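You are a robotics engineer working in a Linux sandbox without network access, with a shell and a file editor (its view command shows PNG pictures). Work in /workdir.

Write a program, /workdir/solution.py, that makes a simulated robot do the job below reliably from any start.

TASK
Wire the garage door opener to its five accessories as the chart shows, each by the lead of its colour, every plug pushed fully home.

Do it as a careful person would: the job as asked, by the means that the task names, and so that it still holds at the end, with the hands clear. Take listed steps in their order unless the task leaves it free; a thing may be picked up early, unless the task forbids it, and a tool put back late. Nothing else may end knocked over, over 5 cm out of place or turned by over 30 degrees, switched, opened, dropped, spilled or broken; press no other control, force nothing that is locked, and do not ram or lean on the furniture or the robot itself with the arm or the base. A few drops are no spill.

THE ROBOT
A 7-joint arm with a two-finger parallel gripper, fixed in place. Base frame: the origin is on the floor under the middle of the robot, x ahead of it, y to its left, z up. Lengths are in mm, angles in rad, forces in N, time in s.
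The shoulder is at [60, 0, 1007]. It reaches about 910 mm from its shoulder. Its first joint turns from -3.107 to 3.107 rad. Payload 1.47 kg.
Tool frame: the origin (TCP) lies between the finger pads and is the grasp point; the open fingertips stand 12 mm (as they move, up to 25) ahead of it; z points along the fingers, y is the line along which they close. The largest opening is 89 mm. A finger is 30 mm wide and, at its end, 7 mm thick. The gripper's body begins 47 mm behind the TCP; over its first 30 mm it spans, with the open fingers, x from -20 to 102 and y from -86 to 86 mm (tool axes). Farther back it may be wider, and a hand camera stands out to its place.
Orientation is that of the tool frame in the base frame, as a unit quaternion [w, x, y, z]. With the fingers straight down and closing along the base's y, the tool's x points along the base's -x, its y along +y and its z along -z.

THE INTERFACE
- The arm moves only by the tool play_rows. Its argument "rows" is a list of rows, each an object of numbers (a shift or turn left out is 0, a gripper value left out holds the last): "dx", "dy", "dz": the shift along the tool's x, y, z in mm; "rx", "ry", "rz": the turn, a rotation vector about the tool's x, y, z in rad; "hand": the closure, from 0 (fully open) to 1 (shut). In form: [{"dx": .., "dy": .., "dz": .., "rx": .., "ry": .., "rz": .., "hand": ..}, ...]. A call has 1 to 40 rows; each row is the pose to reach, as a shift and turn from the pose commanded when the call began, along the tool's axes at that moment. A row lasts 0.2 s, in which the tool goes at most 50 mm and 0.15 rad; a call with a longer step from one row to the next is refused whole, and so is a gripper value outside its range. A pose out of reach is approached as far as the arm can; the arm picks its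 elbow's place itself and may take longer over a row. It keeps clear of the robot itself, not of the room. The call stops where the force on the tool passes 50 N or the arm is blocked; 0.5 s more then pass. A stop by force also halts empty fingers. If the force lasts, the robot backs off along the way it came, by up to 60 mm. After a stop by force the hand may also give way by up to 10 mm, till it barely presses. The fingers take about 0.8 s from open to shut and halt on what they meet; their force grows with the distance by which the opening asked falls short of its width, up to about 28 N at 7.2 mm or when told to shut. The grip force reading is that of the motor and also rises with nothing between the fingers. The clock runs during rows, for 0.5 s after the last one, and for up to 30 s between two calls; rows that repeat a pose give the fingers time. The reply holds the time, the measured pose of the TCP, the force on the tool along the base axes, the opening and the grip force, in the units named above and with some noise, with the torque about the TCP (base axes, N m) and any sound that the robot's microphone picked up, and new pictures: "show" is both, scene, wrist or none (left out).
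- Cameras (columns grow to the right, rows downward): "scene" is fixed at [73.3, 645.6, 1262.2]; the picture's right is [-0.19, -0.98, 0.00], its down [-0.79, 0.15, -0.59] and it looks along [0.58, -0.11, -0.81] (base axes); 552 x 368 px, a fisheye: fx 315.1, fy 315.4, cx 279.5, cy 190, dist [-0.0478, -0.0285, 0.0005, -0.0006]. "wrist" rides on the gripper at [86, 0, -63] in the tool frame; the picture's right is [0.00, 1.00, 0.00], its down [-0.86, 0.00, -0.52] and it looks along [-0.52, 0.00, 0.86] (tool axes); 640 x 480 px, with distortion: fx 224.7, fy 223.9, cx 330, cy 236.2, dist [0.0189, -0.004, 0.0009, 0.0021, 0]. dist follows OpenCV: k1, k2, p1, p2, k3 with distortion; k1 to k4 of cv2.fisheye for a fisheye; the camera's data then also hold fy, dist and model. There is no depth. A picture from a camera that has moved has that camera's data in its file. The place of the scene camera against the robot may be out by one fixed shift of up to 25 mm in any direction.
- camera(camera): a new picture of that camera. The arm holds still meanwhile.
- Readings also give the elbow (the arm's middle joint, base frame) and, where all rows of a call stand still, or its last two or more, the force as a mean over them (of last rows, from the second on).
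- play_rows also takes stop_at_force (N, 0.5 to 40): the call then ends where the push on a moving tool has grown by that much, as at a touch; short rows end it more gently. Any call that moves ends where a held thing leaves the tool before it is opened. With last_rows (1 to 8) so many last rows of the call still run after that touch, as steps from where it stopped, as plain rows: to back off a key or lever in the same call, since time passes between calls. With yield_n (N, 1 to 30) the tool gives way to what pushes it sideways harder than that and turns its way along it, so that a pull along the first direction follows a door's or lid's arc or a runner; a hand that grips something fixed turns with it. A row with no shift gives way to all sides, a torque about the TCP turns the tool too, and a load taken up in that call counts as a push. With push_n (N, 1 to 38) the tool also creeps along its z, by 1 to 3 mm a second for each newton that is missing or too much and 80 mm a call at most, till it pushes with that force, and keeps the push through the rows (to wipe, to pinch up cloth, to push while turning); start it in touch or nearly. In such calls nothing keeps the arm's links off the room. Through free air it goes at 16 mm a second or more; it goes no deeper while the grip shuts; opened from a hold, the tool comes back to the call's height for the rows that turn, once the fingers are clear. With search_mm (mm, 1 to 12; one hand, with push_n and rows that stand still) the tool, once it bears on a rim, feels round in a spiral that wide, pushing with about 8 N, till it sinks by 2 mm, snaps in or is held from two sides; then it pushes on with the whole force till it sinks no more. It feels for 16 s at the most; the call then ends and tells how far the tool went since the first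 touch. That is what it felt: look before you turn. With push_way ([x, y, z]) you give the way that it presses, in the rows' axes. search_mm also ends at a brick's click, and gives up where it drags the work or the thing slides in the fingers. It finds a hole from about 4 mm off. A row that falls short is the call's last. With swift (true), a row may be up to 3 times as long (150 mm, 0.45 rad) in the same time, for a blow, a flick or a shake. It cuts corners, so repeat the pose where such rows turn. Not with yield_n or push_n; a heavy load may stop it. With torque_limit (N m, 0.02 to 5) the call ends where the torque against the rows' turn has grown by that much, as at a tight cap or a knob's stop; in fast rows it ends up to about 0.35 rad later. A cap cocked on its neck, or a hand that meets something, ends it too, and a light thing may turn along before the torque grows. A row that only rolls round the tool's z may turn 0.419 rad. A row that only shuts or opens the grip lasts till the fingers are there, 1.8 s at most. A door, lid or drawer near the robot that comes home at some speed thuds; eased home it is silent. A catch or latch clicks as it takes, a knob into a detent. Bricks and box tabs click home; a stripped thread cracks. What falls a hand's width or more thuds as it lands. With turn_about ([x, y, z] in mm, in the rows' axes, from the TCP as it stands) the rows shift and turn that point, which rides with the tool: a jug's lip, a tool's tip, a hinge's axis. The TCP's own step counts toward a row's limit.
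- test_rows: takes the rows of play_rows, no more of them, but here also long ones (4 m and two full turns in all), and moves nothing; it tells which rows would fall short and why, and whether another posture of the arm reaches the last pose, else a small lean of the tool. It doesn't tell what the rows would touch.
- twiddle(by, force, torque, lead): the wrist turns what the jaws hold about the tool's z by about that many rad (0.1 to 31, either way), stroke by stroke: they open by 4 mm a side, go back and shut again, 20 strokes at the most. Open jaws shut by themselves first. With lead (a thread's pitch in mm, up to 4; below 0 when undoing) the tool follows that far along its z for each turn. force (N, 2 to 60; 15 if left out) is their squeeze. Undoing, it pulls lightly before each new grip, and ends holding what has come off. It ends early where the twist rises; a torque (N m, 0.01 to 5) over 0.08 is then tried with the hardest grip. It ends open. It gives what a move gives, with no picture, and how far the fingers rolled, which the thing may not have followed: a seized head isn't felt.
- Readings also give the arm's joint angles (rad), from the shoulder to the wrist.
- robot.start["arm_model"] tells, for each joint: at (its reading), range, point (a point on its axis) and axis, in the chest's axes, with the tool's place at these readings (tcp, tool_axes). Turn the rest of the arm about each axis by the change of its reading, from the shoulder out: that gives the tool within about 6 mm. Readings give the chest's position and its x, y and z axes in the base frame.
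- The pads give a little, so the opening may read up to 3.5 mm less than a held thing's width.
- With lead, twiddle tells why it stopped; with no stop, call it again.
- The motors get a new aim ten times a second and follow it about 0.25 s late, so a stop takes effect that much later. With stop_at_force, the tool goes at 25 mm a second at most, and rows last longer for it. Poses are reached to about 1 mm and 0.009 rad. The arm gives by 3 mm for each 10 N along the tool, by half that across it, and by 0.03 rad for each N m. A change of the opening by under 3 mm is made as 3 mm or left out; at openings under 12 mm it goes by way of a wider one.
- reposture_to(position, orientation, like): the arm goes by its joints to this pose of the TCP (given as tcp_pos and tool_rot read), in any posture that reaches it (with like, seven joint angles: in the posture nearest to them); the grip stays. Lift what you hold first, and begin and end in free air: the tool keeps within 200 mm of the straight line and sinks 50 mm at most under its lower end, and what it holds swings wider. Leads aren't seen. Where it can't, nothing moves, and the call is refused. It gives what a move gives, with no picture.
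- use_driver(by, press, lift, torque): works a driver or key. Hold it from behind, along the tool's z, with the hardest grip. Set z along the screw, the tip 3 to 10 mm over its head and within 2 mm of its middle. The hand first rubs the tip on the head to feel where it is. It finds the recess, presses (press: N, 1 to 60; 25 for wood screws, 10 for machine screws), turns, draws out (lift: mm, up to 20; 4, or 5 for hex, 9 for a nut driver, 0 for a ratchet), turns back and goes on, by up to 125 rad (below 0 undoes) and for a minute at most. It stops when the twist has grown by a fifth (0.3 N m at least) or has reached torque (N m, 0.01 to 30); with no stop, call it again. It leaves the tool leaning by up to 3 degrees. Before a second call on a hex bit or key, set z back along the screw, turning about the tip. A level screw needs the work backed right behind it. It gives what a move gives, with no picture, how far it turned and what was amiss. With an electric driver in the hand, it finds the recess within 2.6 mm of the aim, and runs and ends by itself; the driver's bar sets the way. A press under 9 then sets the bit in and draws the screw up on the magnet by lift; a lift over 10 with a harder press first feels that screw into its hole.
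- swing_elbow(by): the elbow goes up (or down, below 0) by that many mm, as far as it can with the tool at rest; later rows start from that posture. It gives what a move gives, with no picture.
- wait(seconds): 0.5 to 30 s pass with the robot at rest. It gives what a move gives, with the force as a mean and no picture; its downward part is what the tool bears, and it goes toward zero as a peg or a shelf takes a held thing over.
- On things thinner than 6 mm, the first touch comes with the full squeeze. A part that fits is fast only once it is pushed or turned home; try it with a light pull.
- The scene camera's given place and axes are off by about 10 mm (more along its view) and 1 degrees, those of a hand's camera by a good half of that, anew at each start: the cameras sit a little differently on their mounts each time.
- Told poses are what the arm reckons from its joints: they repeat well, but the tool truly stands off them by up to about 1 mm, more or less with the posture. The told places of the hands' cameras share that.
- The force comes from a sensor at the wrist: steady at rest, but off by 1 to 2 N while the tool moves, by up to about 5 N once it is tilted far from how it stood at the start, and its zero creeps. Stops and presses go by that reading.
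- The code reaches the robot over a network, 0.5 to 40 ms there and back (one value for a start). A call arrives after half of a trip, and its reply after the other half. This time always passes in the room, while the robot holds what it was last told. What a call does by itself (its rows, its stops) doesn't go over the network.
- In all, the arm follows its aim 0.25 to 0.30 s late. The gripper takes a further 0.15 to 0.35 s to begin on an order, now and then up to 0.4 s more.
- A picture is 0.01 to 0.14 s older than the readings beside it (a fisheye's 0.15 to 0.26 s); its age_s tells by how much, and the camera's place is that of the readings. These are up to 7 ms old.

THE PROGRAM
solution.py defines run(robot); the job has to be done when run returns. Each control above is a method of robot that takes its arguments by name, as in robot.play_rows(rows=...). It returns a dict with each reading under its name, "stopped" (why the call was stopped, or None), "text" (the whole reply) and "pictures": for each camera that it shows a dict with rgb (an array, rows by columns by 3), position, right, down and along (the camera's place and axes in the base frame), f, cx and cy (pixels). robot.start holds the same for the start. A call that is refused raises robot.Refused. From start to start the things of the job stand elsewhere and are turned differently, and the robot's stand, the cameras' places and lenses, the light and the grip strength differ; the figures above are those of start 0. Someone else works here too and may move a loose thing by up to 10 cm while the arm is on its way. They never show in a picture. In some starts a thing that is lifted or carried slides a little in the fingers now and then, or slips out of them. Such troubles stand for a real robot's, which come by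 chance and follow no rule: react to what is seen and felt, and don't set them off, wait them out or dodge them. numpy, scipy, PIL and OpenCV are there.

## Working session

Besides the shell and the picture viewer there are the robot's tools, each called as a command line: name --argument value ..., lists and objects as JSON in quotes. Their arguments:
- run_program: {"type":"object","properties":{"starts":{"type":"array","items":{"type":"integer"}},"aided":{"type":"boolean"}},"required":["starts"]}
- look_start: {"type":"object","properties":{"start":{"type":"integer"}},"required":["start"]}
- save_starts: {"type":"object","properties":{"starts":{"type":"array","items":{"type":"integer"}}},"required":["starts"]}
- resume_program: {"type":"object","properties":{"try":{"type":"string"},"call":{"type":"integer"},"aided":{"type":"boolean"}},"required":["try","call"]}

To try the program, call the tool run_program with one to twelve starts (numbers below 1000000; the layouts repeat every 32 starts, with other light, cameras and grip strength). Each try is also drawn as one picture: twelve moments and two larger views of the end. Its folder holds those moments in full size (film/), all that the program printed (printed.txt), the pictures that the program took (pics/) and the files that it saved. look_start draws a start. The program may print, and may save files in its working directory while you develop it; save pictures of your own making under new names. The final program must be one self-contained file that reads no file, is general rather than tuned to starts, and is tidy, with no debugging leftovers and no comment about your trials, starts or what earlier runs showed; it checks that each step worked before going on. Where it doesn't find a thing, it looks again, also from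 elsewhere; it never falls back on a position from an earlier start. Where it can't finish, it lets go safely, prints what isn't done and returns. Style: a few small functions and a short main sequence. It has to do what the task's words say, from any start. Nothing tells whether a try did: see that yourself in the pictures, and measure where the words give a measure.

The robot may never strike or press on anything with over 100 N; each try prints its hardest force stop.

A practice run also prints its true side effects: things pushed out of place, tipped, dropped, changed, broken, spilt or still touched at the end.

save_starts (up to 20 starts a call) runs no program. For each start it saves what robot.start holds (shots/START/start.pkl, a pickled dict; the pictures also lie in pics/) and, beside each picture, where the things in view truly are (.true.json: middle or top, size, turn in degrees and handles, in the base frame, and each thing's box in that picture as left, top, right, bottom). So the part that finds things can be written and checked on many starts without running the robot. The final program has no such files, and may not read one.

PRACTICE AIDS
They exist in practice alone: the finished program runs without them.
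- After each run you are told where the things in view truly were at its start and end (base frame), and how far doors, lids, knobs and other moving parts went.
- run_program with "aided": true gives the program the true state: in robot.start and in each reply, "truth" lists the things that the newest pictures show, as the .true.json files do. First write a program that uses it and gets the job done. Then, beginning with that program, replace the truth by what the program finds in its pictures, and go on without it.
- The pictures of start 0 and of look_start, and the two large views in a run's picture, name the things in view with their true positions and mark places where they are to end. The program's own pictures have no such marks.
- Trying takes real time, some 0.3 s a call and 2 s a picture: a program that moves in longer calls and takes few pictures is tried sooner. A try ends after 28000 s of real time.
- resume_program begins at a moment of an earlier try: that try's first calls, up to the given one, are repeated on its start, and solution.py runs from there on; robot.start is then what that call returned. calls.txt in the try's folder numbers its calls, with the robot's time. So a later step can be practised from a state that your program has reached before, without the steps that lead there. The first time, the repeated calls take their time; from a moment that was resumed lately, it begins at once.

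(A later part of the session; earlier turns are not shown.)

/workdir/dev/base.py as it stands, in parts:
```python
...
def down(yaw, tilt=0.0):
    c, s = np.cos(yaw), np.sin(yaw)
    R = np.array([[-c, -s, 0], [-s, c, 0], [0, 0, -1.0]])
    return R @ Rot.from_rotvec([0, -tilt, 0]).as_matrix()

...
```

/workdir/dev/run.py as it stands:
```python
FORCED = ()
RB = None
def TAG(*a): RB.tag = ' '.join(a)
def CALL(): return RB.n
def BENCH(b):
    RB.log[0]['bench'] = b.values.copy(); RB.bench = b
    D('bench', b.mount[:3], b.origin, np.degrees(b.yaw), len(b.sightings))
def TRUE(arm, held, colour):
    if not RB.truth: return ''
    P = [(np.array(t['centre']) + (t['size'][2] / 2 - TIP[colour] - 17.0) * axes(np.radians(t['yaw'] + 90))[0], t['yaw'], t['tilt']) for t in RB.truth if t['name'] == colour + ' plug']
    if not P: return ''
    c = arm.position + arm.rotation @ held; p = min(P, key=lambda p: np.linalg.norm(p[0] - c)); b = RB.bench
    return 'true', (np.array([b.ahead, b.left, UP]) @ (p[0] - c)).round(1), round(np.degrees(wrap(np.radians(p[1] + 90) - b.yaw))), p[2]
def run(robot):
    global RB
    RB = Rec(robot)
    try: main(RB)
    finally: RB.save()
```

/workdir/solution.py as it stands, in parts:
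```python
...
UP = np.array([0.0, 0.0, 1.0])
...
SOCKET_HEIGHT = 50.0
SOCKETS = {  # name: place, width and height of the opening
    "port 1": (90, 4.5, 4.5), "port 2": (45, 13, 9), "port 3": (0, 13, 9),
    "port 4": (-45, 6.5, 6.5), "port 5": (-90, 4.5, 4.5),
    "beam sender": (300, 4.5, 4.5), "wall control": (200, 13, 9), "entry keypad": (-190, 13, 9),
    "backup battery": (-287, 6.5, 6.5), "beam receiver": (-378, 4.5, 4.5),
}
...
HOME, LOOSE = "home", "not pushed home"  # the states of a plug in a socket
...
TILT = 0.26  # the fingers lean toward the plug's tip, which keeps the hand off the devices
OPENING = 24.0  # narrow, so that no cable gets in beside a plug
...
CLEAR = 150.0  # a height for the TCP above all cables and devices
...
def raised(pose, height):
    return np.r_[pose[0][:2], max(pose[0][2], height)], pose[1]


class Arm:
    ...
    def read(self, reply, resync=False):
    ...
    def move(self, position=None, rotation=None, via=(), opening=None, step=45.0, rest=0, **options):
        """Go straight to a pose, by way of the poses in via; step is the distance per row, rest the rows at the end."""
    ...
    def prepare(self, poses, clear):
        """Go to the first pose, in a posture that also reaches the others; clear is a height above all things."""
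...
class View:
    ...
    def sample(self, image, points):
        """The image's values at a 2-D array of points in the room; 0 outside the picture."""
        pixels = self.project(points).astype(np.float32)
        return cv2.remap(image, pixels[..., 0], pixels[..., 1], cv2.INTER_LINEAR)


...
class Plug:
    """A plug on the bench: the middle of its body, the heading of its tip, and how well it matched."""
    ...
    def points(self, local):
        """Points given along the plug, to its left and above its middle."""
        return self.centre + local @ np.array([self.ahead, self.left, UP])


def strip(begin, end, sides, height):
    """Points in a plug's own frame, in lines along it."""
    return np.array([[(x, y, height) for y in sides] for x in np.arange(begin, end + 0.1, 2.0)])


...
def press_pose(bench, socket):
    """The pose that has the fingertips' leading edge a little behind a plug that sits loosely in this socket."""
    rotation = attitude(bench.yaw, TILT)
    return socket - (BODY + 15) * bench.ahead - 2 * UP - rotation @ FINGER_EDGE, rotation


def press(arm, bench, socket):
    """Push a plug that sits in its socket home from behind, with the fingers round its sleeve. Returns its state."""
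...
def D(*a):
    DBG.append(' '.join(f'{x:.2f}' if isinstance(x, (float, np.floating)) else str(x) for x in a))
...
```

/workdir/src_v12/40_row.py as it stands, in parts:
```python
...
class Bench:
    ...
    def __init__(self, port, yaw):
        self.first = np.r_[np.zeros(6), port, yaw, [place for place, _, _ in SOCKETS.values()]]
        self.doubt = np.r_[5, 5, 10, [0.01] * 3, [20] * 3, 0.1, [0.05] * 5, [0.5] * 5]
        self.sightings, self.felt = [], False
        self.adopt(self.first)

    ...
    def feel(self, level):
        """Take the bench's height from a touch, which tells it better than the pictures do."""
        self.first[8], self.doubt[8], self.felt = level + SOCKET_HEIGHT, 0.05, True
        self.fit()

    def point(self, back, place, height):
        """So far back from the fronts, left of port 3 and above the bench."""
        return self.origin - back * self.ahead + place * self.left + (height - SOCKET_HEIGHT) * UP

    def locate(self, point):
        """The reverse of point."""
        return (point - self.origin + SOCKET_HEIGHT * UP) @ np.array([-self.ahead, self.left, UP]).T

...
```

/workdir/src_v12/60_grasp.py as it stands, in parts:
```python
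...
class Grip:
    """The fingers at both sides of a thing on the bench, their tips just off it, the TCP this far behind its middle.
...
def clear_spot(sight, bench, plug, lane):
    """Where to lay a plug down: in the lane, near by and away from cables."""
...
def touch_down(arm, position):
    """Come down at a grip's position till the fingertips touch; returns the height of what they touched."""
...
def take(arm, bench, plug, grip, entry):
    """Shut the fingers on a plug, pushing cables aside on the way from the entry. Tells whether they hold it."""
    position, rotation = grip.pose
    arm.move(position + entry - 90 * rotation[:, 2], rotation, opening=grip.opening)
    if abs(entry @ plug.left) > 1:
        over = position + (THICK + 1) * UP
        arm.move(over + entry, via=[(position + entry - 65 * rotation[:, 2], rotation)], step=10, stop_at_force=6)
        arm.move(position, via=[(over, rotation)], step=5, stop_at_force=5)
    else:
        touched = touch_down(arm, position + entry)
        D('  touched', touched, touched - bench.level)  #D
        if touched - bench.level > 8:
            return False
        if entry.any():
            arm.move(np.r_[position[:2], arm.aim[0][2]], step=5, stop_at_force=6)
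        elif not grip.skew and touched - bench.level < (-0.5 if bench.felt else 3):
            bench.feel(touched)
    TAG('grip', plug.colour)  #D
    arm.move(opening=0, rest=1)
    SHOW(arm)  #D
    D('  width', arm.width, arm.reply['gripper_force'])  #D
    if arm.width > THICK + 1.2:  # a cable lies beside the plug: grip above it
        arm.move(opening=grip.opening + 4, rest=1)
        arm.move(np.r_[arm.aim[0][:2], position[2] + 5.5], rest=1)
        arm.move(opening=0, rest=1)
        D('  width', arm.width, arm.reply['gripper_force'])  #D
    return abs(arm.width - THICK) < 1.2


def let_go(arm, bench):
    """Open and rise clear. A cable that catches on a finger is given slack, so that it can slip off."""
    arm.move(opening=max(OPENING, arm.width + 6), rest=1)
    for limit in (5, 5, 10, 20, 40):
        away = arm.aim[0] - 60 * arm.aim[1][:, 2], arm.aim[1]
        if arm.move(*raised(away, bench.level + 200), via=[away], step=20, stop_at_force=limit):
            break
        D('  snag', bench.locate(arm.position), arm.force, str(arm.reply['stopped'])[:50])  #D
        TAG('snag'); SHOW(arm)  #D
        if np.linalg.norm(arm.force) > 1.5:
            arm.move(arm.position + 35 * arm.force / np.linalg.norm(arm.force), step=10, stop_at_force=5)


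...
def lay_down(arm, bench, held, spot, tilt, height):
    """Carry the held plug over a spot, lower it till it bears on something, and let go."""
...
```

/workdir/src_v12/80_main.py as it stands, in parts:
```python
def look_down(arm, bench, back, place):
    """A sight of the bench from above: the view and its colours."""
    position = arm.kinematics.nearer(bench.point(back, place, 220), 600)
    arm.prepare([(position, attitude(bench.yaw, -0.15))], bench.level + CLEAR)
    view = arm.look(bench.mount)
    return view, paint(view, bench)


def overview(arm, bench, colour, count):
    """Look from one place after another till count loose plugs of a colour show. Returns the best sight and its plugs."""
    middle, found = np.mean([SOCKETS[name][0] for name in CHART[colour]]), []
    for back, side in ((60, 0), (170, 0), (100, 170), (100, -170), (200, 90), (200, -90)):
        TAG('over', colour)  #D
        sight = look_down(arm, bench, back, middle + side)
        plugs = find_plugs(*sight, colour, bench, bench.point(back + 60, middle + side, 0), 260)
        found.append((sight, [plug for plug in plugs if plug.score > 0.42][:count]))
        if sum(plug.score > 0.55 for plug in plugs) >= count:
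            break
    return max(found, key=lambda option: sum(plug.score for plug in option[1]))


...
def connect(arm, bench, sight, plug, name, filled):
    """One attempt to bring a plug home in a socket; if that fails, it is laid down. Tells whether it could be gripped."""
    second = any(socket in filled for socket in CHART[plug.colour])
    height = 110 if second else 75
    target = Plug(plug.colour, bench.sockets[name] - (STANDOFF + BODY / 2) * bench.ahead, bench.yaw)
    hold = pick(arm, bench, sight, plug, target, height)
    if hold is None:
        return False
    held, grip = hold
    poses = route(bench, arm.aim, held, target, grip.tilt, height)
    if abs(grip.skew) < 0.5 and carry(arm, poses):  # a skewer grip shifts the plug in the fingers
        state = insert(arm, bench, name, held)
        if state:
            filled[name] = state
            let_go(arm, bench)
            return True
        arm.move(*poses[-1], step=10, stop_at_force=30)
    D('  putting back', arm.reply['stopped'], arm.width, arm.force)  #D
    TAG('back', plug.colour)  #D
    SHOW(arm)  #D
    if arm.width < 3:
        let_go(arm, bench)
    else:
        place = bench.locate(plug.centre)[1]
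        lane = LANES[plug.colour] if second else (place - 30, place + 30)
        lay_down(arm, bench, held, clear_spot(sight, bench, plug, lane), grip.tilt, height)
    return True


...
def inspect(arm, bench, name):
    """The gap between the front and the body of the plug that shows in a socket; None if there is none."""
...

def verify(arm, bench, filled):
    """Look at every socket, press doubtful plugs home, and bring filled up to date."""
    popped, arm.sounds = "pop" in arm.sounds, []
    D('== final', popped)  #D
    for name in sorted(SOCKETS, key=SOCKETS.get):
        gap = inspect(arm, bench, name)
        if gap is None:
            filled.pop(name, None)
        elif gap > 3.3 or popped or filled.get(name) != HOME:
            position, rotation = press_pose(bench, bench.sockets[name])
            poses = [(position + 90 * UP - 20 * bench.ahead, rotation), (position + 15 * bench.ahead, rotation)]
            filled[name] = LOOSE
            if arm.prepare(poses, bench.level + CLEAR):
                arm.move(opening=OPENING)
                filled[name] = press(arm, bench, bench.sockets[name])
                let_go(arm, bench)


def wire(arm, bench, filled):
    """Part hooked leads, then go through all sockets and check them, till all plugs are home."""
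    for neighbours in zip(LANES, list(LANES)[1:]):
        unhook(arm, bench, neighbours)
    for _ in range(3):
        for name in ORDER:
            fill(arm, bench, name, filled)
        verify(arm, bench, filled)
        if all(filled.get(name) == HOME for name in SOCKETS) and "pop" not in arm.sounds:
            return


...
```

View /workdir/view/a.png

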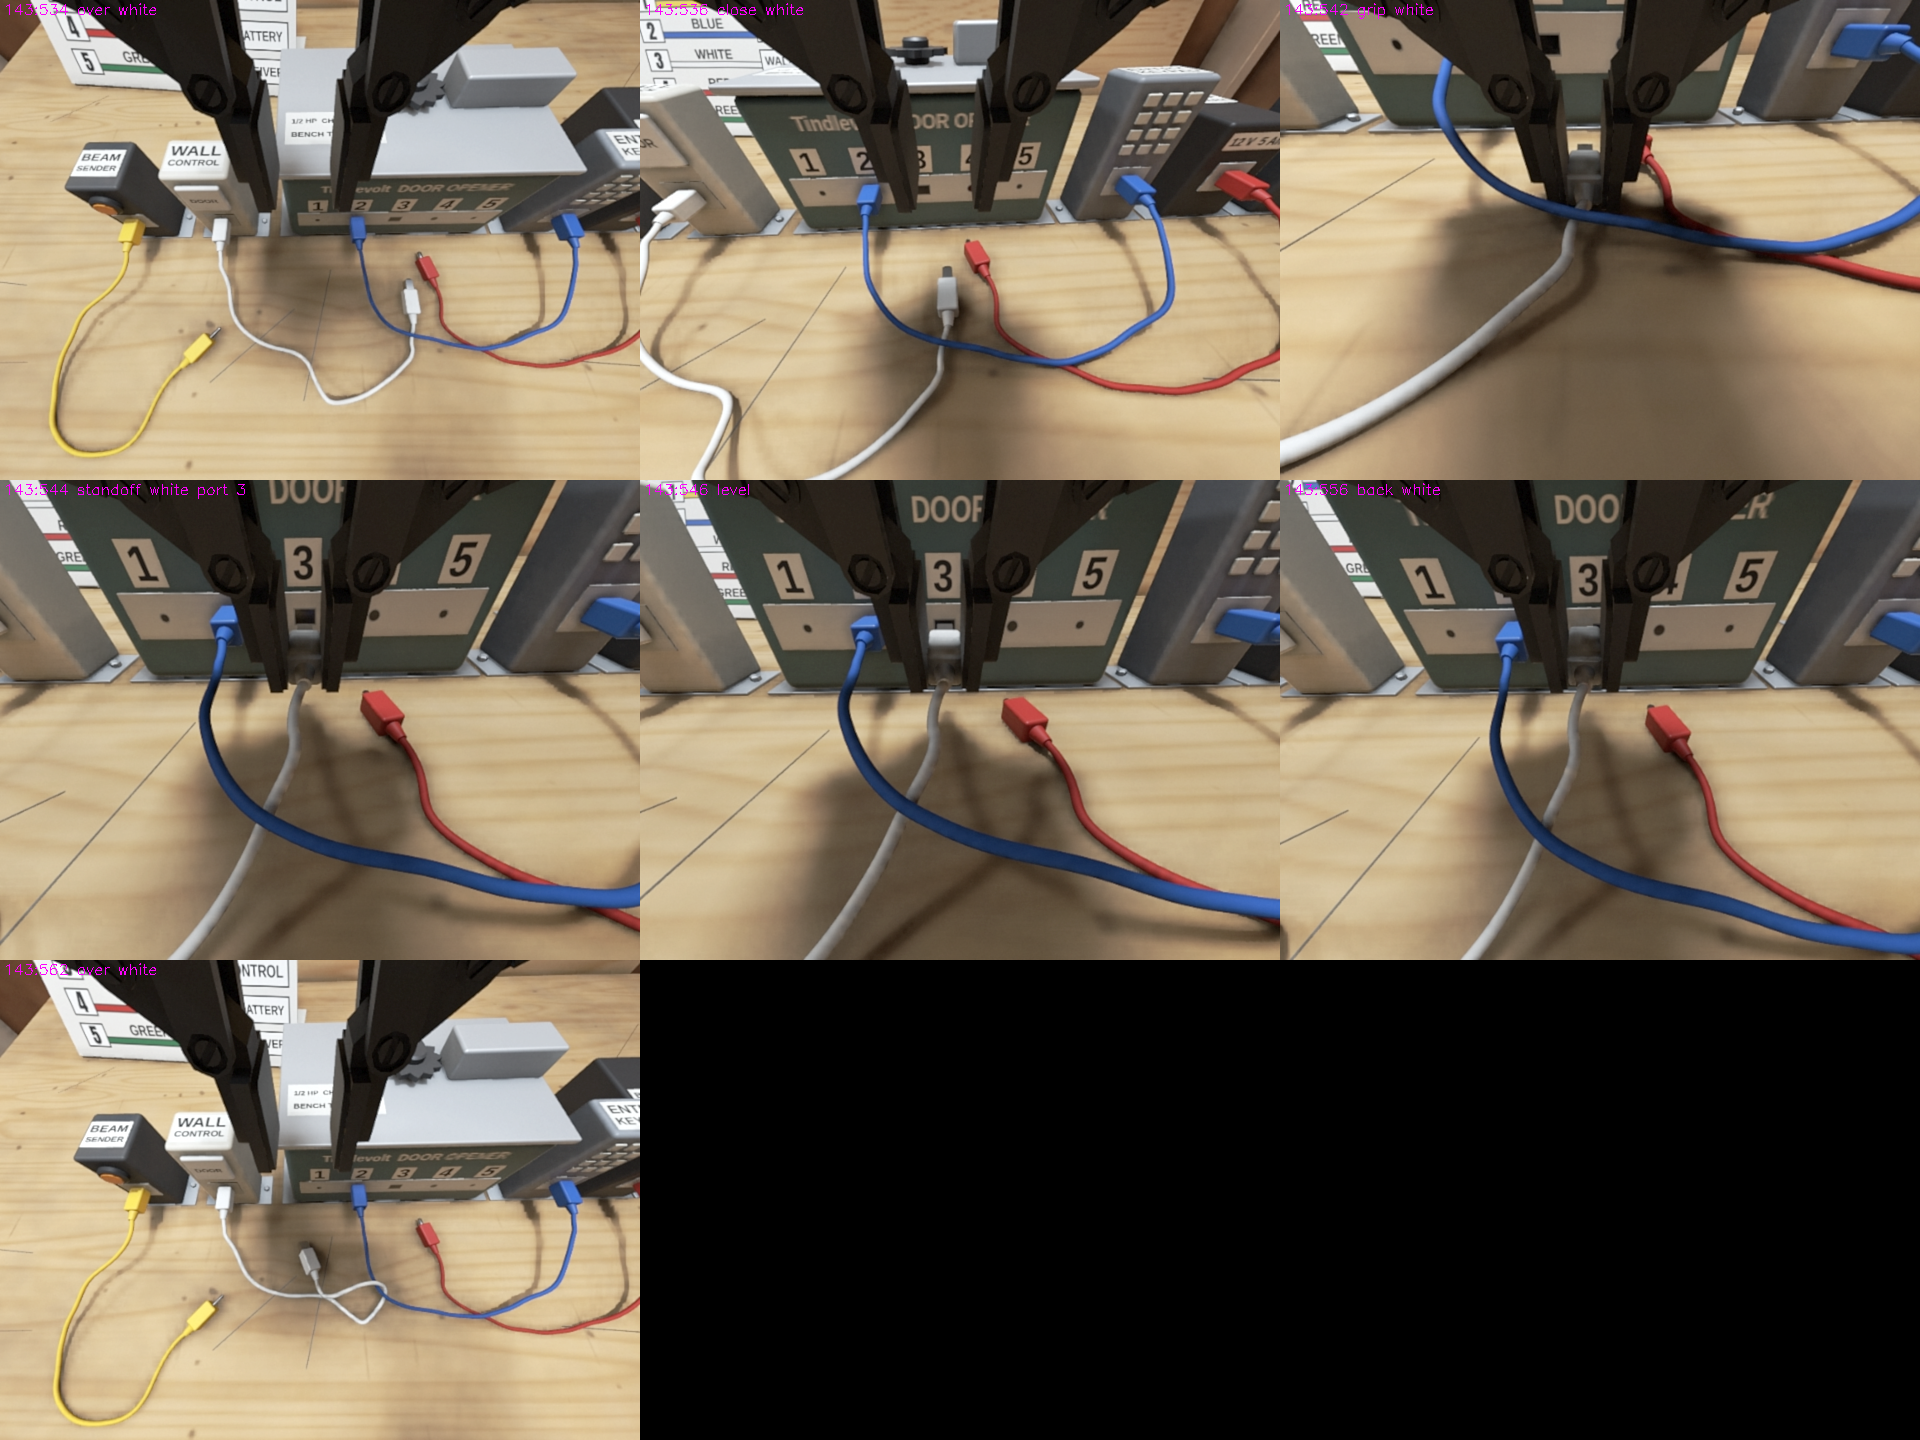

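```bash
cd /workdir && python3 - <<'EOF'
import re
def sub(f,a,b):
    s=open(f).read(); assert s.count(a)==1,(f,a,s.count(a)); open(f,'w').write(s.replace(a,b))
sub('src/40_row.py','        self.sightings, self.felt = [], False\n','        self.sightings = []\n')
sub('src/40_row.py','''        self.first[8], self.doubt[8], self.felt = level + SOCKET_HEIGHT, 0.05, True
''','''        self.first[8], self.doubt[8] = level + SOCKET_HEIGHT, 0.05
''')
sub('src/60_grasp.py','''        elif not grip.skew and touched - bench.level < (-0.5 if bench.felt else 3):
            bench.feel(touched)
''','')
sub('src/60_grasp.py','''        if arm.move(*raised(away, bench.level + 200), via=[away], step=20, stop_at_force=limit):
            break
''','''        arm.move(*raised(away, bench.level + 200), via=[away], step=20, stop_at_force=limit)
        if arm.reply["stopped"] is None:
            break
''')
sub('src/80_main.py','''def overview(''','''def feel_bench(arm, bench):
    """Touch the bench where it is bare, to learn its height."""
    TAG('over feel')  #D
    view, shares = look_down(arm, bench, 120, 0)
    spots = [Plug(None, bench.point(back, place, 0), bench.yaw) for back in range(80, 201, 20) for place in range(-120, 161, 20)]
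    spot = max(spots, key=lambda spot: view.sample(shares["wood"], spot.points(strip(-40, 30, range(-34, 35, 2), 0))).sum())
    grip = Grip(bench, spot, TILT)
    if arm.prepare([raised(grip.pose, bench.level + 100), grip.pose], bench.level + CLEAR):
        for _ in range(2):
            D('== feel', bench.level, bench.locate(spot.centre))  #D
            bench.feel(touch_down(arm, Grip(bench, spot, TILT).position))
        D('== felt', bench.level)  #D
        arm.move(*raised(arm.aim, bench.level + CLEAR))


def overview(''')
sub('src/80_main.py','if that fails, it is laid down. Tells whether it could be gripped."""','if that fails, it is laid down. Tells whether it went in."""')
sub('src/80_main.py','''        lay_down(arm, bench, held, clear_spot(sight, bench, plug, lane), grip.tilt, height)
    return True
''','''        lay_down(arm, bench, held, clear_spot(sight, bench, plug, lane), grip.tilt, height)
    return False
''')
s=open('src/80_main.py').read()
a=s.index('def verify('); b=s.index('def wire(')
s=s[:a]+'''def secure(arm, bench, name):
    """Go to a plug in its socket, press it home and leave it. Returns its state."""
    position, rotation = press_pose(bench, bench.sockets[name])
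    poses = [(position + 90 * UP - 20 * bench.ahead, rotation), (position + 15 * bench.ahead, rotation)]
    if not arm.prepare(poses, bench.level + CLEAR):
        return LOOSE
    arm.move(opening=OPENING)
    state = press(arm, bench, bench.sockets[name])
    let_go(arm, bench)
    return state


def verify(arm, bench, filled):
    """Look at every socket, press doubtful plugs home, and bring filled up to date."""
    popped, arm.sounds = "pop" in arm.sounds, []
    D('== final', popped)  #D
    for name in sorted(SOCKETS, key=SOCKETS.get):
        gap = inspect(arm, bench, name)
        if gap is not None and (gap > 3.3 or popped or filled.get(name) != HOME):
            filled[name] = secure(arm, bench, name)
            gap = inspect(arm, bench, name)
        if gap is None:
            filled.pop(name, None)


'''+s[b:]
s=s.replace('''    arm.move(opening=OPENING)
    try:
        wire(''','''    arm.move(opening=OPENING)
    try:
        feel_bench(arm, bench)
        wire(''')
open('src/80_main.py','w').write(s)
EOF
bash dev/mk.sh dev/run.py; grep -n felt solution.py
```

```text
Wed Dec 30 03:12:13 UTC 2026
861:        D('== felt', bench.level)  #D
```

run_program --starts '[130,131,132,135,136,137,141,146,147,148,149,150]' --aided true

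```text
start 130: the program ran to its end; ended at 872 s after 450 calls; force stops 0; side effects: none; picture: runs/016_start130/film.png
truly, at the start (base frame, mm): yellow lead middle [-62.0, 597.0, 743.0]; yellow plug middle [37.0, 647.0, 747.0], turned -54.0 degrees; yellow plug middle [0.0, 681.0, 747.0], turned -47.0 degrees; blue lead middle [259.0, 398.0, 743.0]; blue plug middle [253.0, 506.0, 747.0], turned -11.0 degrees; blue plug middle [304.0, 496.0, 747.0], turned -11.0 degrees; white lead middle [56.0, 528.0, 743.0]; white plug middle [152.0, 570.0, 747.0], turned -54.0 degrees; white plug middle [125.0, 612.0, 747.0], turned -48.0 degrees; red lead middle [314.0, 368.0, 745.0]; red plug middle [385.0, 444.0, 748.0], turned -56.0 degrees; red plug middle [415.0, 401.0, 747.0], turned -57.0 degrees; green lead middle [486.0, 150.0, 743.0]; green plug middle [503.0, 256.0, 747.0], turned -23.0 degrees; green plug middle [551.0, 235.0, 747.0], turned -23.0 degrees
truly, at the end (base frame, mm): yellow lead middle [129.0, 617.0, 765.0]; yellow plug middle [270.0, 609.0, 789.0], turned -45.0 degrees; yellow plug middle [122.0, 758.0, 790.0], turned -45.0 degrees; blue lead middle [321.0, 431.0, 762.0]; blue plug middle [302.0, 577.0, 790.0], turned -44.0 degrees; blue plug middle [468.0, 411.0, 790.0], turned -45.0 degrees; white lead middle [194.0, 551.0, 762.0]; white plug middle [333.0, 546.0, 790.0], turned -46.0 degrees; white plug middle [192.0, 687.0, 790.0], turned -44.0 degrees; red lead middle [389.0, 367.0, 761.0]; red plug middle [364.0, 512.0, 790.0], turned -45.0 degrees; red plug middle [535.0, 341.0, 790.0], turned -46.0 degrees; green lead middle [444.0, 325.0, 772.0]; green plug middle [397.0, 482.0, 790.0], turned -45.0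 degrees; green plug middle [601.0, 279.0, 790.0], turned -45.0 degrees; wiring chart middle [418.0, 985.0, 873.0], turned -30.0 degrees
All ten plugs are home.

start 131: the program ran to its end; ended at 764 s after 408 calls; force stops 0; side effects: none; picture: runs/016_start131/film.png
truly, at the start (base frame, mm): yellow lead middle [483.0, 534.0, 743.0]; yellow plug middle [556.0, 455.0, 747.0], turned -123.0 degrees; yellow plug middle [584.0, 498.0, 747.0], turned -123.0 degrees; blue lead middle [480.0, 158.0, 745.0]; blue plug middle [562.0, 228.0, 747.0], turned -62.0 degrees; blue plug middle [585.0, 181.0, 747.0], turned -63.0 degrees; white lead middle [457.0, 289.0, 743.0]; white plug middle [563.0, 302.0, 747.0], turned -69.0 degrees; white plug middle [545.0, 350.0, 747.0], turned -69.0 degrees; red lead middle [471.0, 90.0, 743.0]; red plug middle [569.0, 51.0, 747.0], turned -126.0 degrees; red plug middle [538.0, 9.0, 747.0], turned -126.0 degrees; green lead middle [453.0, -150.0, 743.0]; green plug middle [558.0, -130.0, 747.0], turned -93.0 degrees; green plug middle [556.0, -182.0, 747.0], turned -93.0 degrees
truly, at the end (base frame, mm): yellow lead middle [527.0, 396.0, 765.0]; yellow plug middle [622.0, 290.0, 790.0], turned -90.0 degrees; yellow plug middle [622.0, 500.0, 790.0], turned -90.0 degrees; blue lead middle [532.0, 127.0, 762.0]; blue plug middle [621.0, 244.0, 790.0], turned -88.0 degrees; white lead middle [527.0, 300.0, 763.0]; white plug middle [621.0, 200.0, 790.0], turned -90.0 degrees; white plug middle [621.0, 400.0, 790.0], turned -89.0 degrees; red lead middle [534.0, 34.0, 760.0]; red plug middle [620.0, 155.0, 790.0], turned -89.0 degrees; green lead middle [543.0, -34.0, 771.0]; green plug middle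 [622.0, 110.0, 790.0], turned -90.0 degrees; green plug middle [622.0, -178.0, 790.0], turned -91.0 degrees; wiring chart middle [952.0, 530.0, 873.0], turned -76.0 degrees
All ten plugs are home.

start 132: the program ran to its end; ended at 857 s after 459 calls; force stops 0; side effects: none; picture: runs/016_start132/film.png
truly, at the start (base frame, mm): yellow lead middle [29.0, 643.0, 743.0]; yellow plug middle [132.0, 671.0, 747.0], turned -61.0 degrees; yellow plug middle [107.0, 716.0, 747.0], turned -61.0 degrees; blue lead middle [176.0, 380.0, 743.0]; blue plug middle [221.0, 477.0, 747.0], turned -38.0 degrees; blue plug middle [262.0, 445.0, 747.0], turned -38.0 degrees; white lead middle [142.0, 506.0, 743.0]; white plug middle [215.0, 584.0, 747.0], turned -29.0 degrees; white plug middle [170.0, 609.0, 747.0], turned -29.0 degrees; red lead middle [297.0, 384.0, 743.0]; red plug middle [377.0, 453.0, 747.0], turned -63.0 degrees; red plug middle [400.0, 406.0, 747.0], turned -64.0 degrees; green lead middle [381.0, 260.0, 743.0]; green plug middle [449.0, 343.0, 747.0], turned -53.0 degrees; green plug middle [480.0, 302.0, 747.0], turned -53.0 degrees
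truly, at the end (base frame, mm): yellow lead middle [128.0, 617.0, 764.0]; yellow plug middle [270.0, 609.0, 789.0], turned -45.0 degrees; yellow plug middle [121.0, 758.0, 790.0], turned -45.0 degrees; blue lead middle [321.0, 431.0, 762.0]; blue plug middle [301.0, 577.0, 790.0], turned -44.0 degrees; blue plug middle [467.0, 411.0, 790.0], turned -45.0 degrees; white lead middle [195.0, 550.0, 763.0]; white plug middle [333.0, 546.0, 790.0], turned -46.0 degrees; white plug middle [192.0, 687.0, 790.0], turned -44.0 degrees; red lead middle [389.0, 367.0, 761.0]; red plug middle [364.0, 512.0, 790.0], turned -45.0 degrees; red plug middle [535.0, 342.0, 790.0], turned -46.0 degrees; green lead middle [443.0, 325.0, 771.0]; green plug middle [397.0, 482.0, 790.0], turned -45.0 degrees; green plug middle [601.0, 279.0, 790.0], turned -46.0 degrees
All ten plugs are home.

start 135: the program ran to its end; ended at 930 s after 497 calls; force stops 0; side effects: none; picture: runs/016_start135/film.png
truly, at the start (base frame, mm): yellow lead middle [333.0, 505.0, 743.0]; yellow plug middle [416.0, 436.0, 747.0], turned -116.0 degrees; yellow plug middle [438.0, 483.0, 747.0], turned -116.0 degrees; blue lead middle [399.0, 119.0, 743.0]; blue plug middle [503.0, 145.0, 747.0], turned -90.0 degrees; blue plug middle [503.0, 93.0, 747.0], turned -90.0 degrees; white lead middle [401.0, 336.0, 743.0]; white plug middle [485.0, 269.0, 747.0], turned -115.0 degrees; white plug middle [506.0, 316.0, 747.0], turned -115.0 degrees; red lead middle [373.0, -10.0, 743.0]; red plug middle [478.0, -7.0, 747.0], turned -103.0 degrees; red plug middle [467.0, -58.0, 747.0], turned -103.0 degrees; green lead middle [354.0, -193.0, 743.0]; green plug middle [444.0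, -133.0, 747.0], turned -70.0 degrees; green plug middle [461.0, -182.0, 747.0], turned -70.0 degrees
truly, at the end (base frame, mm): yellow lead middle [477.0, 345.0, 764.0]; yellow plug middle [572.0, 240.0, 789.0], turned -90.0 degrees; yellow plug middle [572.0, 450.0, 790.0], turned -89.0 degrees; blue lead middle [482.0, 78.0, 762.0]; blue plug middle [571.0, 195.0, 790.0], turned -89.0 degrees; blue plug middle [571.0, -40.0, 790.0], turned -90.0 degrees; white lead middle [476.0, 249.0, 762.0]; white plug middle [571.0, 150.0, 790.0], turned -91.0 degrees; white plug middle [571.0, 349.0, 790.0], turned -88.0 degrees; red lead middle [484.0, -16.0, 761.0]; red plug middle [570.0, 105.0, 790.0], turned -90.0 degrees; red plug middle [570.0, -137.0, 790.0], turned -91.0 degrees; green lead middle [493.0, -84.0, 771.0]; green plug middle [572.0, 60.0, 790.0], turned -90.0 degrees; green plug middle [572.0, -228.0, 790.0], turned -91.0 degrees; wiring chart middle [844.0, 554.0, 873.0], turned -74.0 degrees
All ten plugs are home.

start 136: the program ran to its end; ended at 978 s after 518 calls; force stops 0; side effects: none; picture: runs/016_start136/film.png
truly, at the start (base frame, mm): yellow lead middle [370.0, 461.0, 742.0]; yellow plug middle [478.0, 466.0, 747.0], turned -73.0 degrees; yellow plug middle [463.0, 516.0, 747.0], turned -73.0 degrees; blue lead middle [401.0, 241.0, 743.0]; blue plug middle [505.0, 216.0, 747.0], turned -118.0 degrees; blue plug middle [481.0, 170.0, 747.0], turned -118.0 degrees; white lead middle [482.0, 351.0, 743.0]; white plug middle [569.0, 290.0, 747.0], turned -111.0 degrees; white plug middle [588.0, 338.0, 747.0], turned -111.0 degrees; red lead middle [482.0, 216.0, 750.0]; red plug middle [583.0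, 176.0, 747.0], turned -125.0 degrees; red plug middle [553.0, 134.0, 747.0], turned -125.0 degrees; green lead middle [428.0, -47.0, 743.0]; green plug middle [535.0, -53.0, 747.0], turned -107.0 degrees; green plug middle [520.0, -102.0, 747.0], turned -107.0 degrees
truly, at the end (base frame, mm): yellow lead middle [527.0, 396.0, 765.0]; yellow plug middle [622.0, 290.0, 790.0], turned -90.0 degrees; yellow plug middle [622.0, 500.0, 790.0], turned -90.0 degrees; blue lead middle [531.0, 128.0, 764.0]; blue plug middle [621.0, 245.0, 790.0], turned -90.0 degrees; blue plug middle [621.0, 10.0, 790.0], turned -90.0 degrees; white lead middle [526.0, 301.0, 762.0]; white plug middle [621.0, 200.0, 790.0], turned -91.0 degrees; white plug middle [622.0, 400.0, 790.0], turned -90.0 degrees; red lead middle [531.0, 34.0, 765.0]; red plug middle [620.0, 155.0, 790.0], turned -89.0 degrees; red plug middle [619.0, -87.0, 790.0], turned -91.0 degrees; green lead middle [542.0, -34.0, 776.0]; green plug middle [622.0, 110.0, 790.0], turned -90.0 degrees; green plug middle [622.0, -178.0, 790.0], turned -91.0 degrees; wiring chart middle [956.0, 483.0, 873.0], turned -82.0 degrees
All ten plugs are home.

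start 137: the program ran to its end; ended at 846 s after 443 calls; force stops 0; side effects: none; picture: runs/016_start137/film.png
truly, at the start (base frame, mm): yellow lead middle [-85.0, 469.0, 739.0]; yellow plug middle [20.0, 492.0, 747.0], turned -64.0 degrees; yellow plug middle [-3.0, 538.0, 747.0], turned -64.0 degrees; blue lead middle [175.0, 428.0, 743.0]; blue plug middle [271.0, 477.0, 747.0], turned -77.0 degrees; blue plug middle [282.0, 426.0, 747.0], turned -77.0 degrees; white lead middle [34.0, 550.0, 745.0]; white plug middle [147.0, 542.0, 747.0], turned -78.0 degrees; white plug middle [136.0, 593.0, 747.0], turned -78.0 degrees; red lead middle [290.0, 231.0, 743.0]; red plug middle [380.0, 287.0, 747.0], turned -73.0 degrees; red plug middle [395.0, 237.0, 747.0], turned -73.0 degrees; green lead middle [353.0, 122.0, 743.0]; green plug middle [442.0, 183.0, 747.0], turned -69.0 degrees; green plug middle [460.0, 134.0, 747.0], turned -69.0 degrees
truly, at the end (base frame, mm): yellow lead middle [127.0, 546.0, 766.0]; yellow plug middle [270.0, 539.0, 790.0], turned -45.0 degrees; yellow plug middle [121.0, 687.0, 790.0], turned -45.0 degrees; blue lead middle [321.0, 360.0, 762.0]; blue plug middle [301.0, 506.0, 790.0], turned -43.0 degrees; blue plug middle [467.0, 341.0, 789.0], turned -46.0 degrees; white lead middle [191.0, 476.0, 764.0]; white plug middle [333.0, 475.0, 790.0], turned -46.0 degrees; white plug middle [191.0, 615.0, 790.0], turned -44.0 degrees; red lead middle [389.0, 296.0, 761.0]; red plug middle [364.0, 441.0, 790.0], turned -44.0 degrees; red plug middle [535.0, 271.0, 790.0], turned -46.0 degrees; green lead middle [443.0, 254.0, 771.0]; green plug middle [397.0, 412.0, 790.0], turned -45.0 degrees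; green plug middle [601.0, 208.0, 790.0], turned -46.0 degrees
All ten plugs are home.

start 141: the program ran to its end; ended at 796 s after 436 calls; force stops 0; side effects: none; picture: runs/016_start141/film.png
truly, at the start (base frame, mm): yellow lead middle [393.0, 465.0, 743.0]; yellow plug middle [501.0, 454.0, 747.0], turned -84.0 degrees; yellow plug middle [494.0, 506.0, 747.0], turned -82.0 degrees; blue lead middle [395.0, 244.0, 743.0]; blue plug middle [496.0, 278.0, 747.0], turned -84.0 degrees; blue plug middle [501.0, 227.0, 747.0], turned -85.0 degrees; white lead middle [389.0, 420.0, 745.0]; white plug middle [468.0, 349.0, 747.0], turned -116.0 degrees; white plug middle [495.0, 393.0, 748.0], turned -118.0 degrees; red lead middle [422.0, 127.0, 743.0]; red plug middle [526.0, 110.0, 747.0], turned -113.0 degrees; red plug middle [505.0, 63.0, 747.0], turned -114.0 degrees; green lead middle [374.0, -184.0, 743.0]; green plug middle [442.0, -101.0, 747.0], turned -53.0 degrees; green plug middle [473.0, -143.0, 747.0], turned -54.0 degrees
truly, at the end (base frame, mm): yellow lead middle [477.0, 396.0, 765.0]; yellow plug middle [572.0, 290.0, 790.0], turned -90.0 degrees; yellow plug middle [572.0, 500.0, 790.0], turned -90.0 degrees; blue lead middle [482.0, 128.0, 762.0]; blue plug middle [571.0, 245.0, 790.0], turned -89.0 degrees; blue plug middle [571.0, 10.0, 790.0], turned -90.0 degrees; white lead middle [476.0, 300.0, 763.0]; white plug middle [572.0, 200.0, 790.0], turned -90.0 degrees; white plug middle [571.0, 400.0, 790.0], turned -89.0 degrees; red lead middle [484.0, 34.0, 761.0]; red plug middle [570.0, 155.0, 790.0], turned -90.0 degrees; red plug middle [570.0, -87.0, 790.0], turned -91.0 degrees; green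 lead middle [493.0, -34.0, 771.0]; green plug middle [572.0, 110.0, 790.0], turned -90.0 degrees; green plug middle [572.0, -178.0, 790.0], turned -91.0 degrees; wiring chart middle [942.0, 543.0, 873.0], turned -76.0 degrees
All ten plugs are home.

start 146: the program ran to its end; ended at 907 s after 466 calls; force stops 0; side effects: none; picture: runs/016_start146/film.png
truly, at the start (base frame, mm): yellow lead middle [4.0, 611.0, 743.0]; yellow plug middle [112.0, 614.0, 747.0], turned -75.0 degrees; yellow plug middle [98.0, 664.0, 747.0], turned -75.0 degrees; blue lead middle [259.0, 345.0, 743.0]; blue plug middle [307.0, 441.0, 747.0], turned -36.0 degrees; blue plug middle [344.0, 409.0, 747.0], turned -41.0 degrees; white lead middle [140.0, 389.0, 743.0]; white plug middle [218.0, 464.0, 747.0], turned -36.0 degrees; white plug middle [173.0, 490.0, 747.0], turned -27.0 degrees; red lead middle [333.0, 235.0, 743.0]; red plug middle [343.0, 340.0, 747.0], turned -19.0 degrees; red plug middle [391.0, 321.0, 747.0], turned -20.0 degrees; green lead middle [421.0, 195.0, 744.0]; green plug middle [479.0, 286.0, 747.0], turned -45.0 degrees; green plug middle [514.0, 249.0, 747.0], turned -47.0 degrees
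truly, at the end (base frame, mm): yellow lead middle [163.0, 511.0, 764.0]; yellow plug middle [305.0, 503.0, 789.0], turned -45.0 degrees; yellow plug middle [157.0, 652.0, 790.0], turned -45.0 degrees; blue lead middle [356.0, 325.0, 762.0]; blue plug middle [337.0, 471.0, 790.0], turned -44.0 degrees; blue plug middle [503.0, 305.0, 790.0], turned -46.0 degrees; white lead middle [231.0, 444.0, 762.0]; white plug middle [368.0, 440.0, 790.0], turned -45.0 degrees; white plug middle [227.0, 581.0, 790.0], turned -45.0 degrees; red lead middle [424.0, 261.0, 761.0]; red plug middle [570.0, 236.0, 790.0], turned -46.0 degrees; green lead middle [479.0, 219.0, 771.0]; green plug middle [636.0, 173.0, 790.0], turned -46.0 degrees; wiring chart middle [378.0, 950.0, 873.0], turned -65.0 degrees
All ten plugs are home.

start 147: the program ran to its end; ended at 1030 s after 561 calls; force stops 0; side effects: none; picture: runs/016_start147/film.png
truly, at the start (base frame, mm): yellow lead middle [48.0, 539.0, 743.0]; yellow plug middle [128.0, 612.0, 747.0], turned -31.0 degrees; yellow plug middle [84.0, 640.0, 747.0], turned -33.0 degrees; blue lead middle [298.0, 360.0, 743.0]; blue plug middle [352.0, 453.0, 747.0], turned -44.0 degrees; blue plug middle [389.0, 417.0, 747.0], turned -44.0 degrees; white lead middle [126.0, 491.0, 744.0]; white plug middle [233.0, 514.0, 747.0], turned -61.0 degrees; white plug middle [206.0, 560.0, 747.0], turned -65.0 degrees; red lead middle [271.0, 274.0, 744.0]; red plug middle [331.0, 362.0, 747.0], turned -48.0 degrees; red plug middle [365.0, 323.0, 747.0], turned -49.0 degrees; green lead middle [494.0, 188.0, 743.0]; green plug middle [580.0, 252.0, 747.0], turned -67.0 degrees; green plug middle [600.0,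 205.0, 747.0], turned -67.0 degrees
truly, at the end (base frame, mm): yellow lead middle [163.0, 582.0, 764.0]; yellow plug middle [305.0, 574.0, 790.0], turned -45.0 degrees; yellow plug middle [157.0, 722.0, 790.0], turned -45.0 degrees; blue lead middle [357.0, 395.0, 762.0]; blue plug middle [337.0, 542.0, 790.0], turned -44.0 degrees; blue plug middle [503.0, 376.0, 790.0], turned -45.0 degrees; white lead middle [230.0, 514.0, 763.0]; white plug middle [368.0, 510.0, 790.0], turned -45.0 degrees; white plug middle [227.0, 651.0, 790.0], turned -44.0 degrees; red lead middle [427.0, 322.0, 755.0]; green lead middle [479.0, 289.0, 772.0]; wiring chart middle [305.0, 1065.0, 873.0], turned -41.0 degrees
Not done: port 4 (not pushed home)

start 148: the program ran to its end; ended at 913 s after 481 calls; force stops 0; side effects: none; picture: runs/016_start148/film.png
truly, at the start (base frame, mm): yellow lead middle [359.0, 453.0, 743.0]; yellow plug middle [465.0, 469.0, 747.0], turned -68.0 degrees; yellow plug middle [446.0, 517.0, 747.0], turned -68.0 degrees; blue lead middle [387.0, 269.0, 744.0]; blue plug middle [490.0, 314.0, 747.0], turned -81.0 degrees; blue plug middle [499.0, 263.0, 747.0], turned -81.0 degrees; white lead middle [305.0, 371.0, 743.0]; white plug middle [405.0, 329.0, 747.0], turned -99.0 degrees; white plug middle [412.0, 380.0, 748.0], turned -99.0 degrees; red lead middle [370.0, 188.0, 743.0]; red plug middle [476.0, 191.0, 747.0], turned -102.0 degrees; red plug middle [464.0, 140.0, 747.0], turned -103.0 degrees; green lead middle [332.0, 51.0, 743.0]; green plug middle [432.0, 13.0, 747.0], turned -125.0 degrees; green plug middle [402.0, -30.0, 747.0], turned -125.0 degrees
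truly, at the end (base frame, mm): yellow lead middle [478.0, 446.0, 764.0]; yellow plug middle [572.0, 340.0, 790.0], turned -90.0 degrees; yellow plug middle [572.0, 550.0, 790.0], turned -90.0 degrees; blue lead middle [479.0, 178.0, 763.0]; blue plug middle [571.0, 295.0, 790.0], turned -89.0 degrees; blue plug middle [571.0, 60.0, 790.0], turned -90.0 degrees; white lead middle [476.0, 350.0, 763.0]; white plug middle [571.0, 250.0, 790.0], turned -90.0 degrees; white plug middle [571.0, 449.0, 790.0], turned -88.0 degrees; red lead middle [484.0, 84.0, 762.0]; red plug middle [570.0, 205.0, 790.0], turned -90.0 degrees; red plug middle [570.0, -37.0, 790.0], turned -91.0 degrees; green lead middle [493.0, 16.0, 772.0]; green plug middle [572.0, 160.0, 790.0], turned -90.0 degrees; green plug middle [572.0, -128.0, 790.0], turned -91.0 degrees; wiring chart middle [908.0, 674.0, 873.0], turned -85.0 degrees
All ten plugs are home.

start 149: the program ran to its end; ended at 839 s after 448 calls; force stops 0; side effects: none; picture: runs/016_start149/film.png
truly, at the start (base frame, mm): yellow lead middle [16.0, 560.0, 743.0]; yellow plug middle [106.0, 619.0, 747.0], turned -43.0 degrees; yellow plug middle [68.0, 654.0, 747.0], turned -43.0 degrees; blue lead middle [250.0, 314.0, 743.0]; blue plug middle [287.0, 415.0, 747.0], turned -34.0 degrees; blue plug middle [330.0, 386.0, 747.0], turned -34.0 degrees; white lead middle [135.0, 499.0, 743.0]; white plug middle [241.0, 514.0, 747.0], turned -68.0 degrees; white plug middle [222.0, 562.0, 747.0], turned -68.0 degrees; red lead middle [398.0, 263.0, 743.0]; red plug middle [401.0, 369.0, 747.0], turned -16.0 degrees; red plug middle [451.0, 355.0, 747.0], turned -15.0 degrees; green lead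 middle [457.0, 194.0, 744.0]; green plug middle [472.0, 302.0, 748.0], turned -20.0 degrees; green plug middle [521.0, 280.0, 747.0], turned -24.0 degrees
truly, at the end (base frame, mm): yellow lead middle [164.0, 582.0, 765.0]; yellow plug middle [305.0, 574.0, 790.0], turned -45.0 degrees; yellow plug middle [157.0, 723.0, 790.0], turned -45.0 degrees; blue lead middle [357.0, 396.0, 762.0]; blue plug middle [337.0, 542.0, 790.0], turned -44.0 degrees; blue plug middle [503.0, 376.0, 790.0], turned -45.0 degrees; white lead middle [231.0, 513.0, 762.0]; white plug middle [369.0, 510.0, 790.0], turned -45.0 degrees; white plug middle [227.0, 651.0, 790.0], turned -43.0 degrees; red lead middle [424.0, 331.0, 761.0]; red plug middle [399.0, 477.0, 790.0], turned -44.0 degrees; red plug middle [570.0, 306.0, 790.0], turned -46.0 degrees; green lead middle [479.0, 290.0, 771.0]; green plug middle [433.0, 447.0, 790.0], turned -45.0 degrees; green plug middle [636.0, 243.0, 790.0], turned -46.0 degrees; wiring chart middle [351.0, 1016.0, 873.0], turned -25.0 degrees
All ten plugs are home.

start 150: the program ran to its end; ended at 875 s after 456 calls; force stops 0; side effects: none; picture: runs/016_start150/film.png
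truly, at the start (base frame, mm): yellow lead middle [-1.0, 619.0, 743.0]; yellow plug middle [106.0, 605.0, 747.0], turned -84.0 degrees; yellow plug middle [100.0, 656.0, 747.0], turned -84.0 degrees; blue lead middle [188.0, 428.0, 744.0]; blue plug middle [287.0, 469.0, 747.0], turned -82.0 degrees; blue plug middle [295.0, 417.0, 747.0], turned -82.0 degrees; white lead middle [129.0, 477.0, 743.0]; white plug middle [202.0, 555.0, 747.0], turned -29.0 degrees; white plug middle [157.0, 580.0, 747.0], turned -29.0 degrees; red lead middle [336.0, 207.0, 743.0]; red plug middle [403.0, 288.0, 747.0], turned -54.0 degrees; red plug middle [433.0, 246.0, 747.0], turned -54.0 degrees; green lead middle [424.0, 118.0, 743.0]; green plug middle [507.0, 186.0, 747.0], turned -64.0 degrees; green plug middle [530.0, 139.0, 747.0], turned -64.0 degrees
truly, at the end (base frame, mm): yellow lead middle [128.0, 546.0, 764.0]; yellow plug middle [270.0, 539.0, 789.0], turned -45.0 degrees; yellow plug middle [122.0, 687.0, 790.0], turned -44.0 degrees; blue lead middle [321.0, 360.0, 762.0]; blue plug middle [302.0, 507.0, 790.0], turned -44.0 degrees; white lead middle [195.0, 479.0, 763.0]; white plug middle [333.0, 475.0, 790.0], turned -45.0 degrees; white plug middle [192.0, 616.0, 790.0], turned -45.0 degrees; wiring chart middle [283.0, 956.0, 873.0], turned -48.0 degrees
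All ten plugs are home.
```

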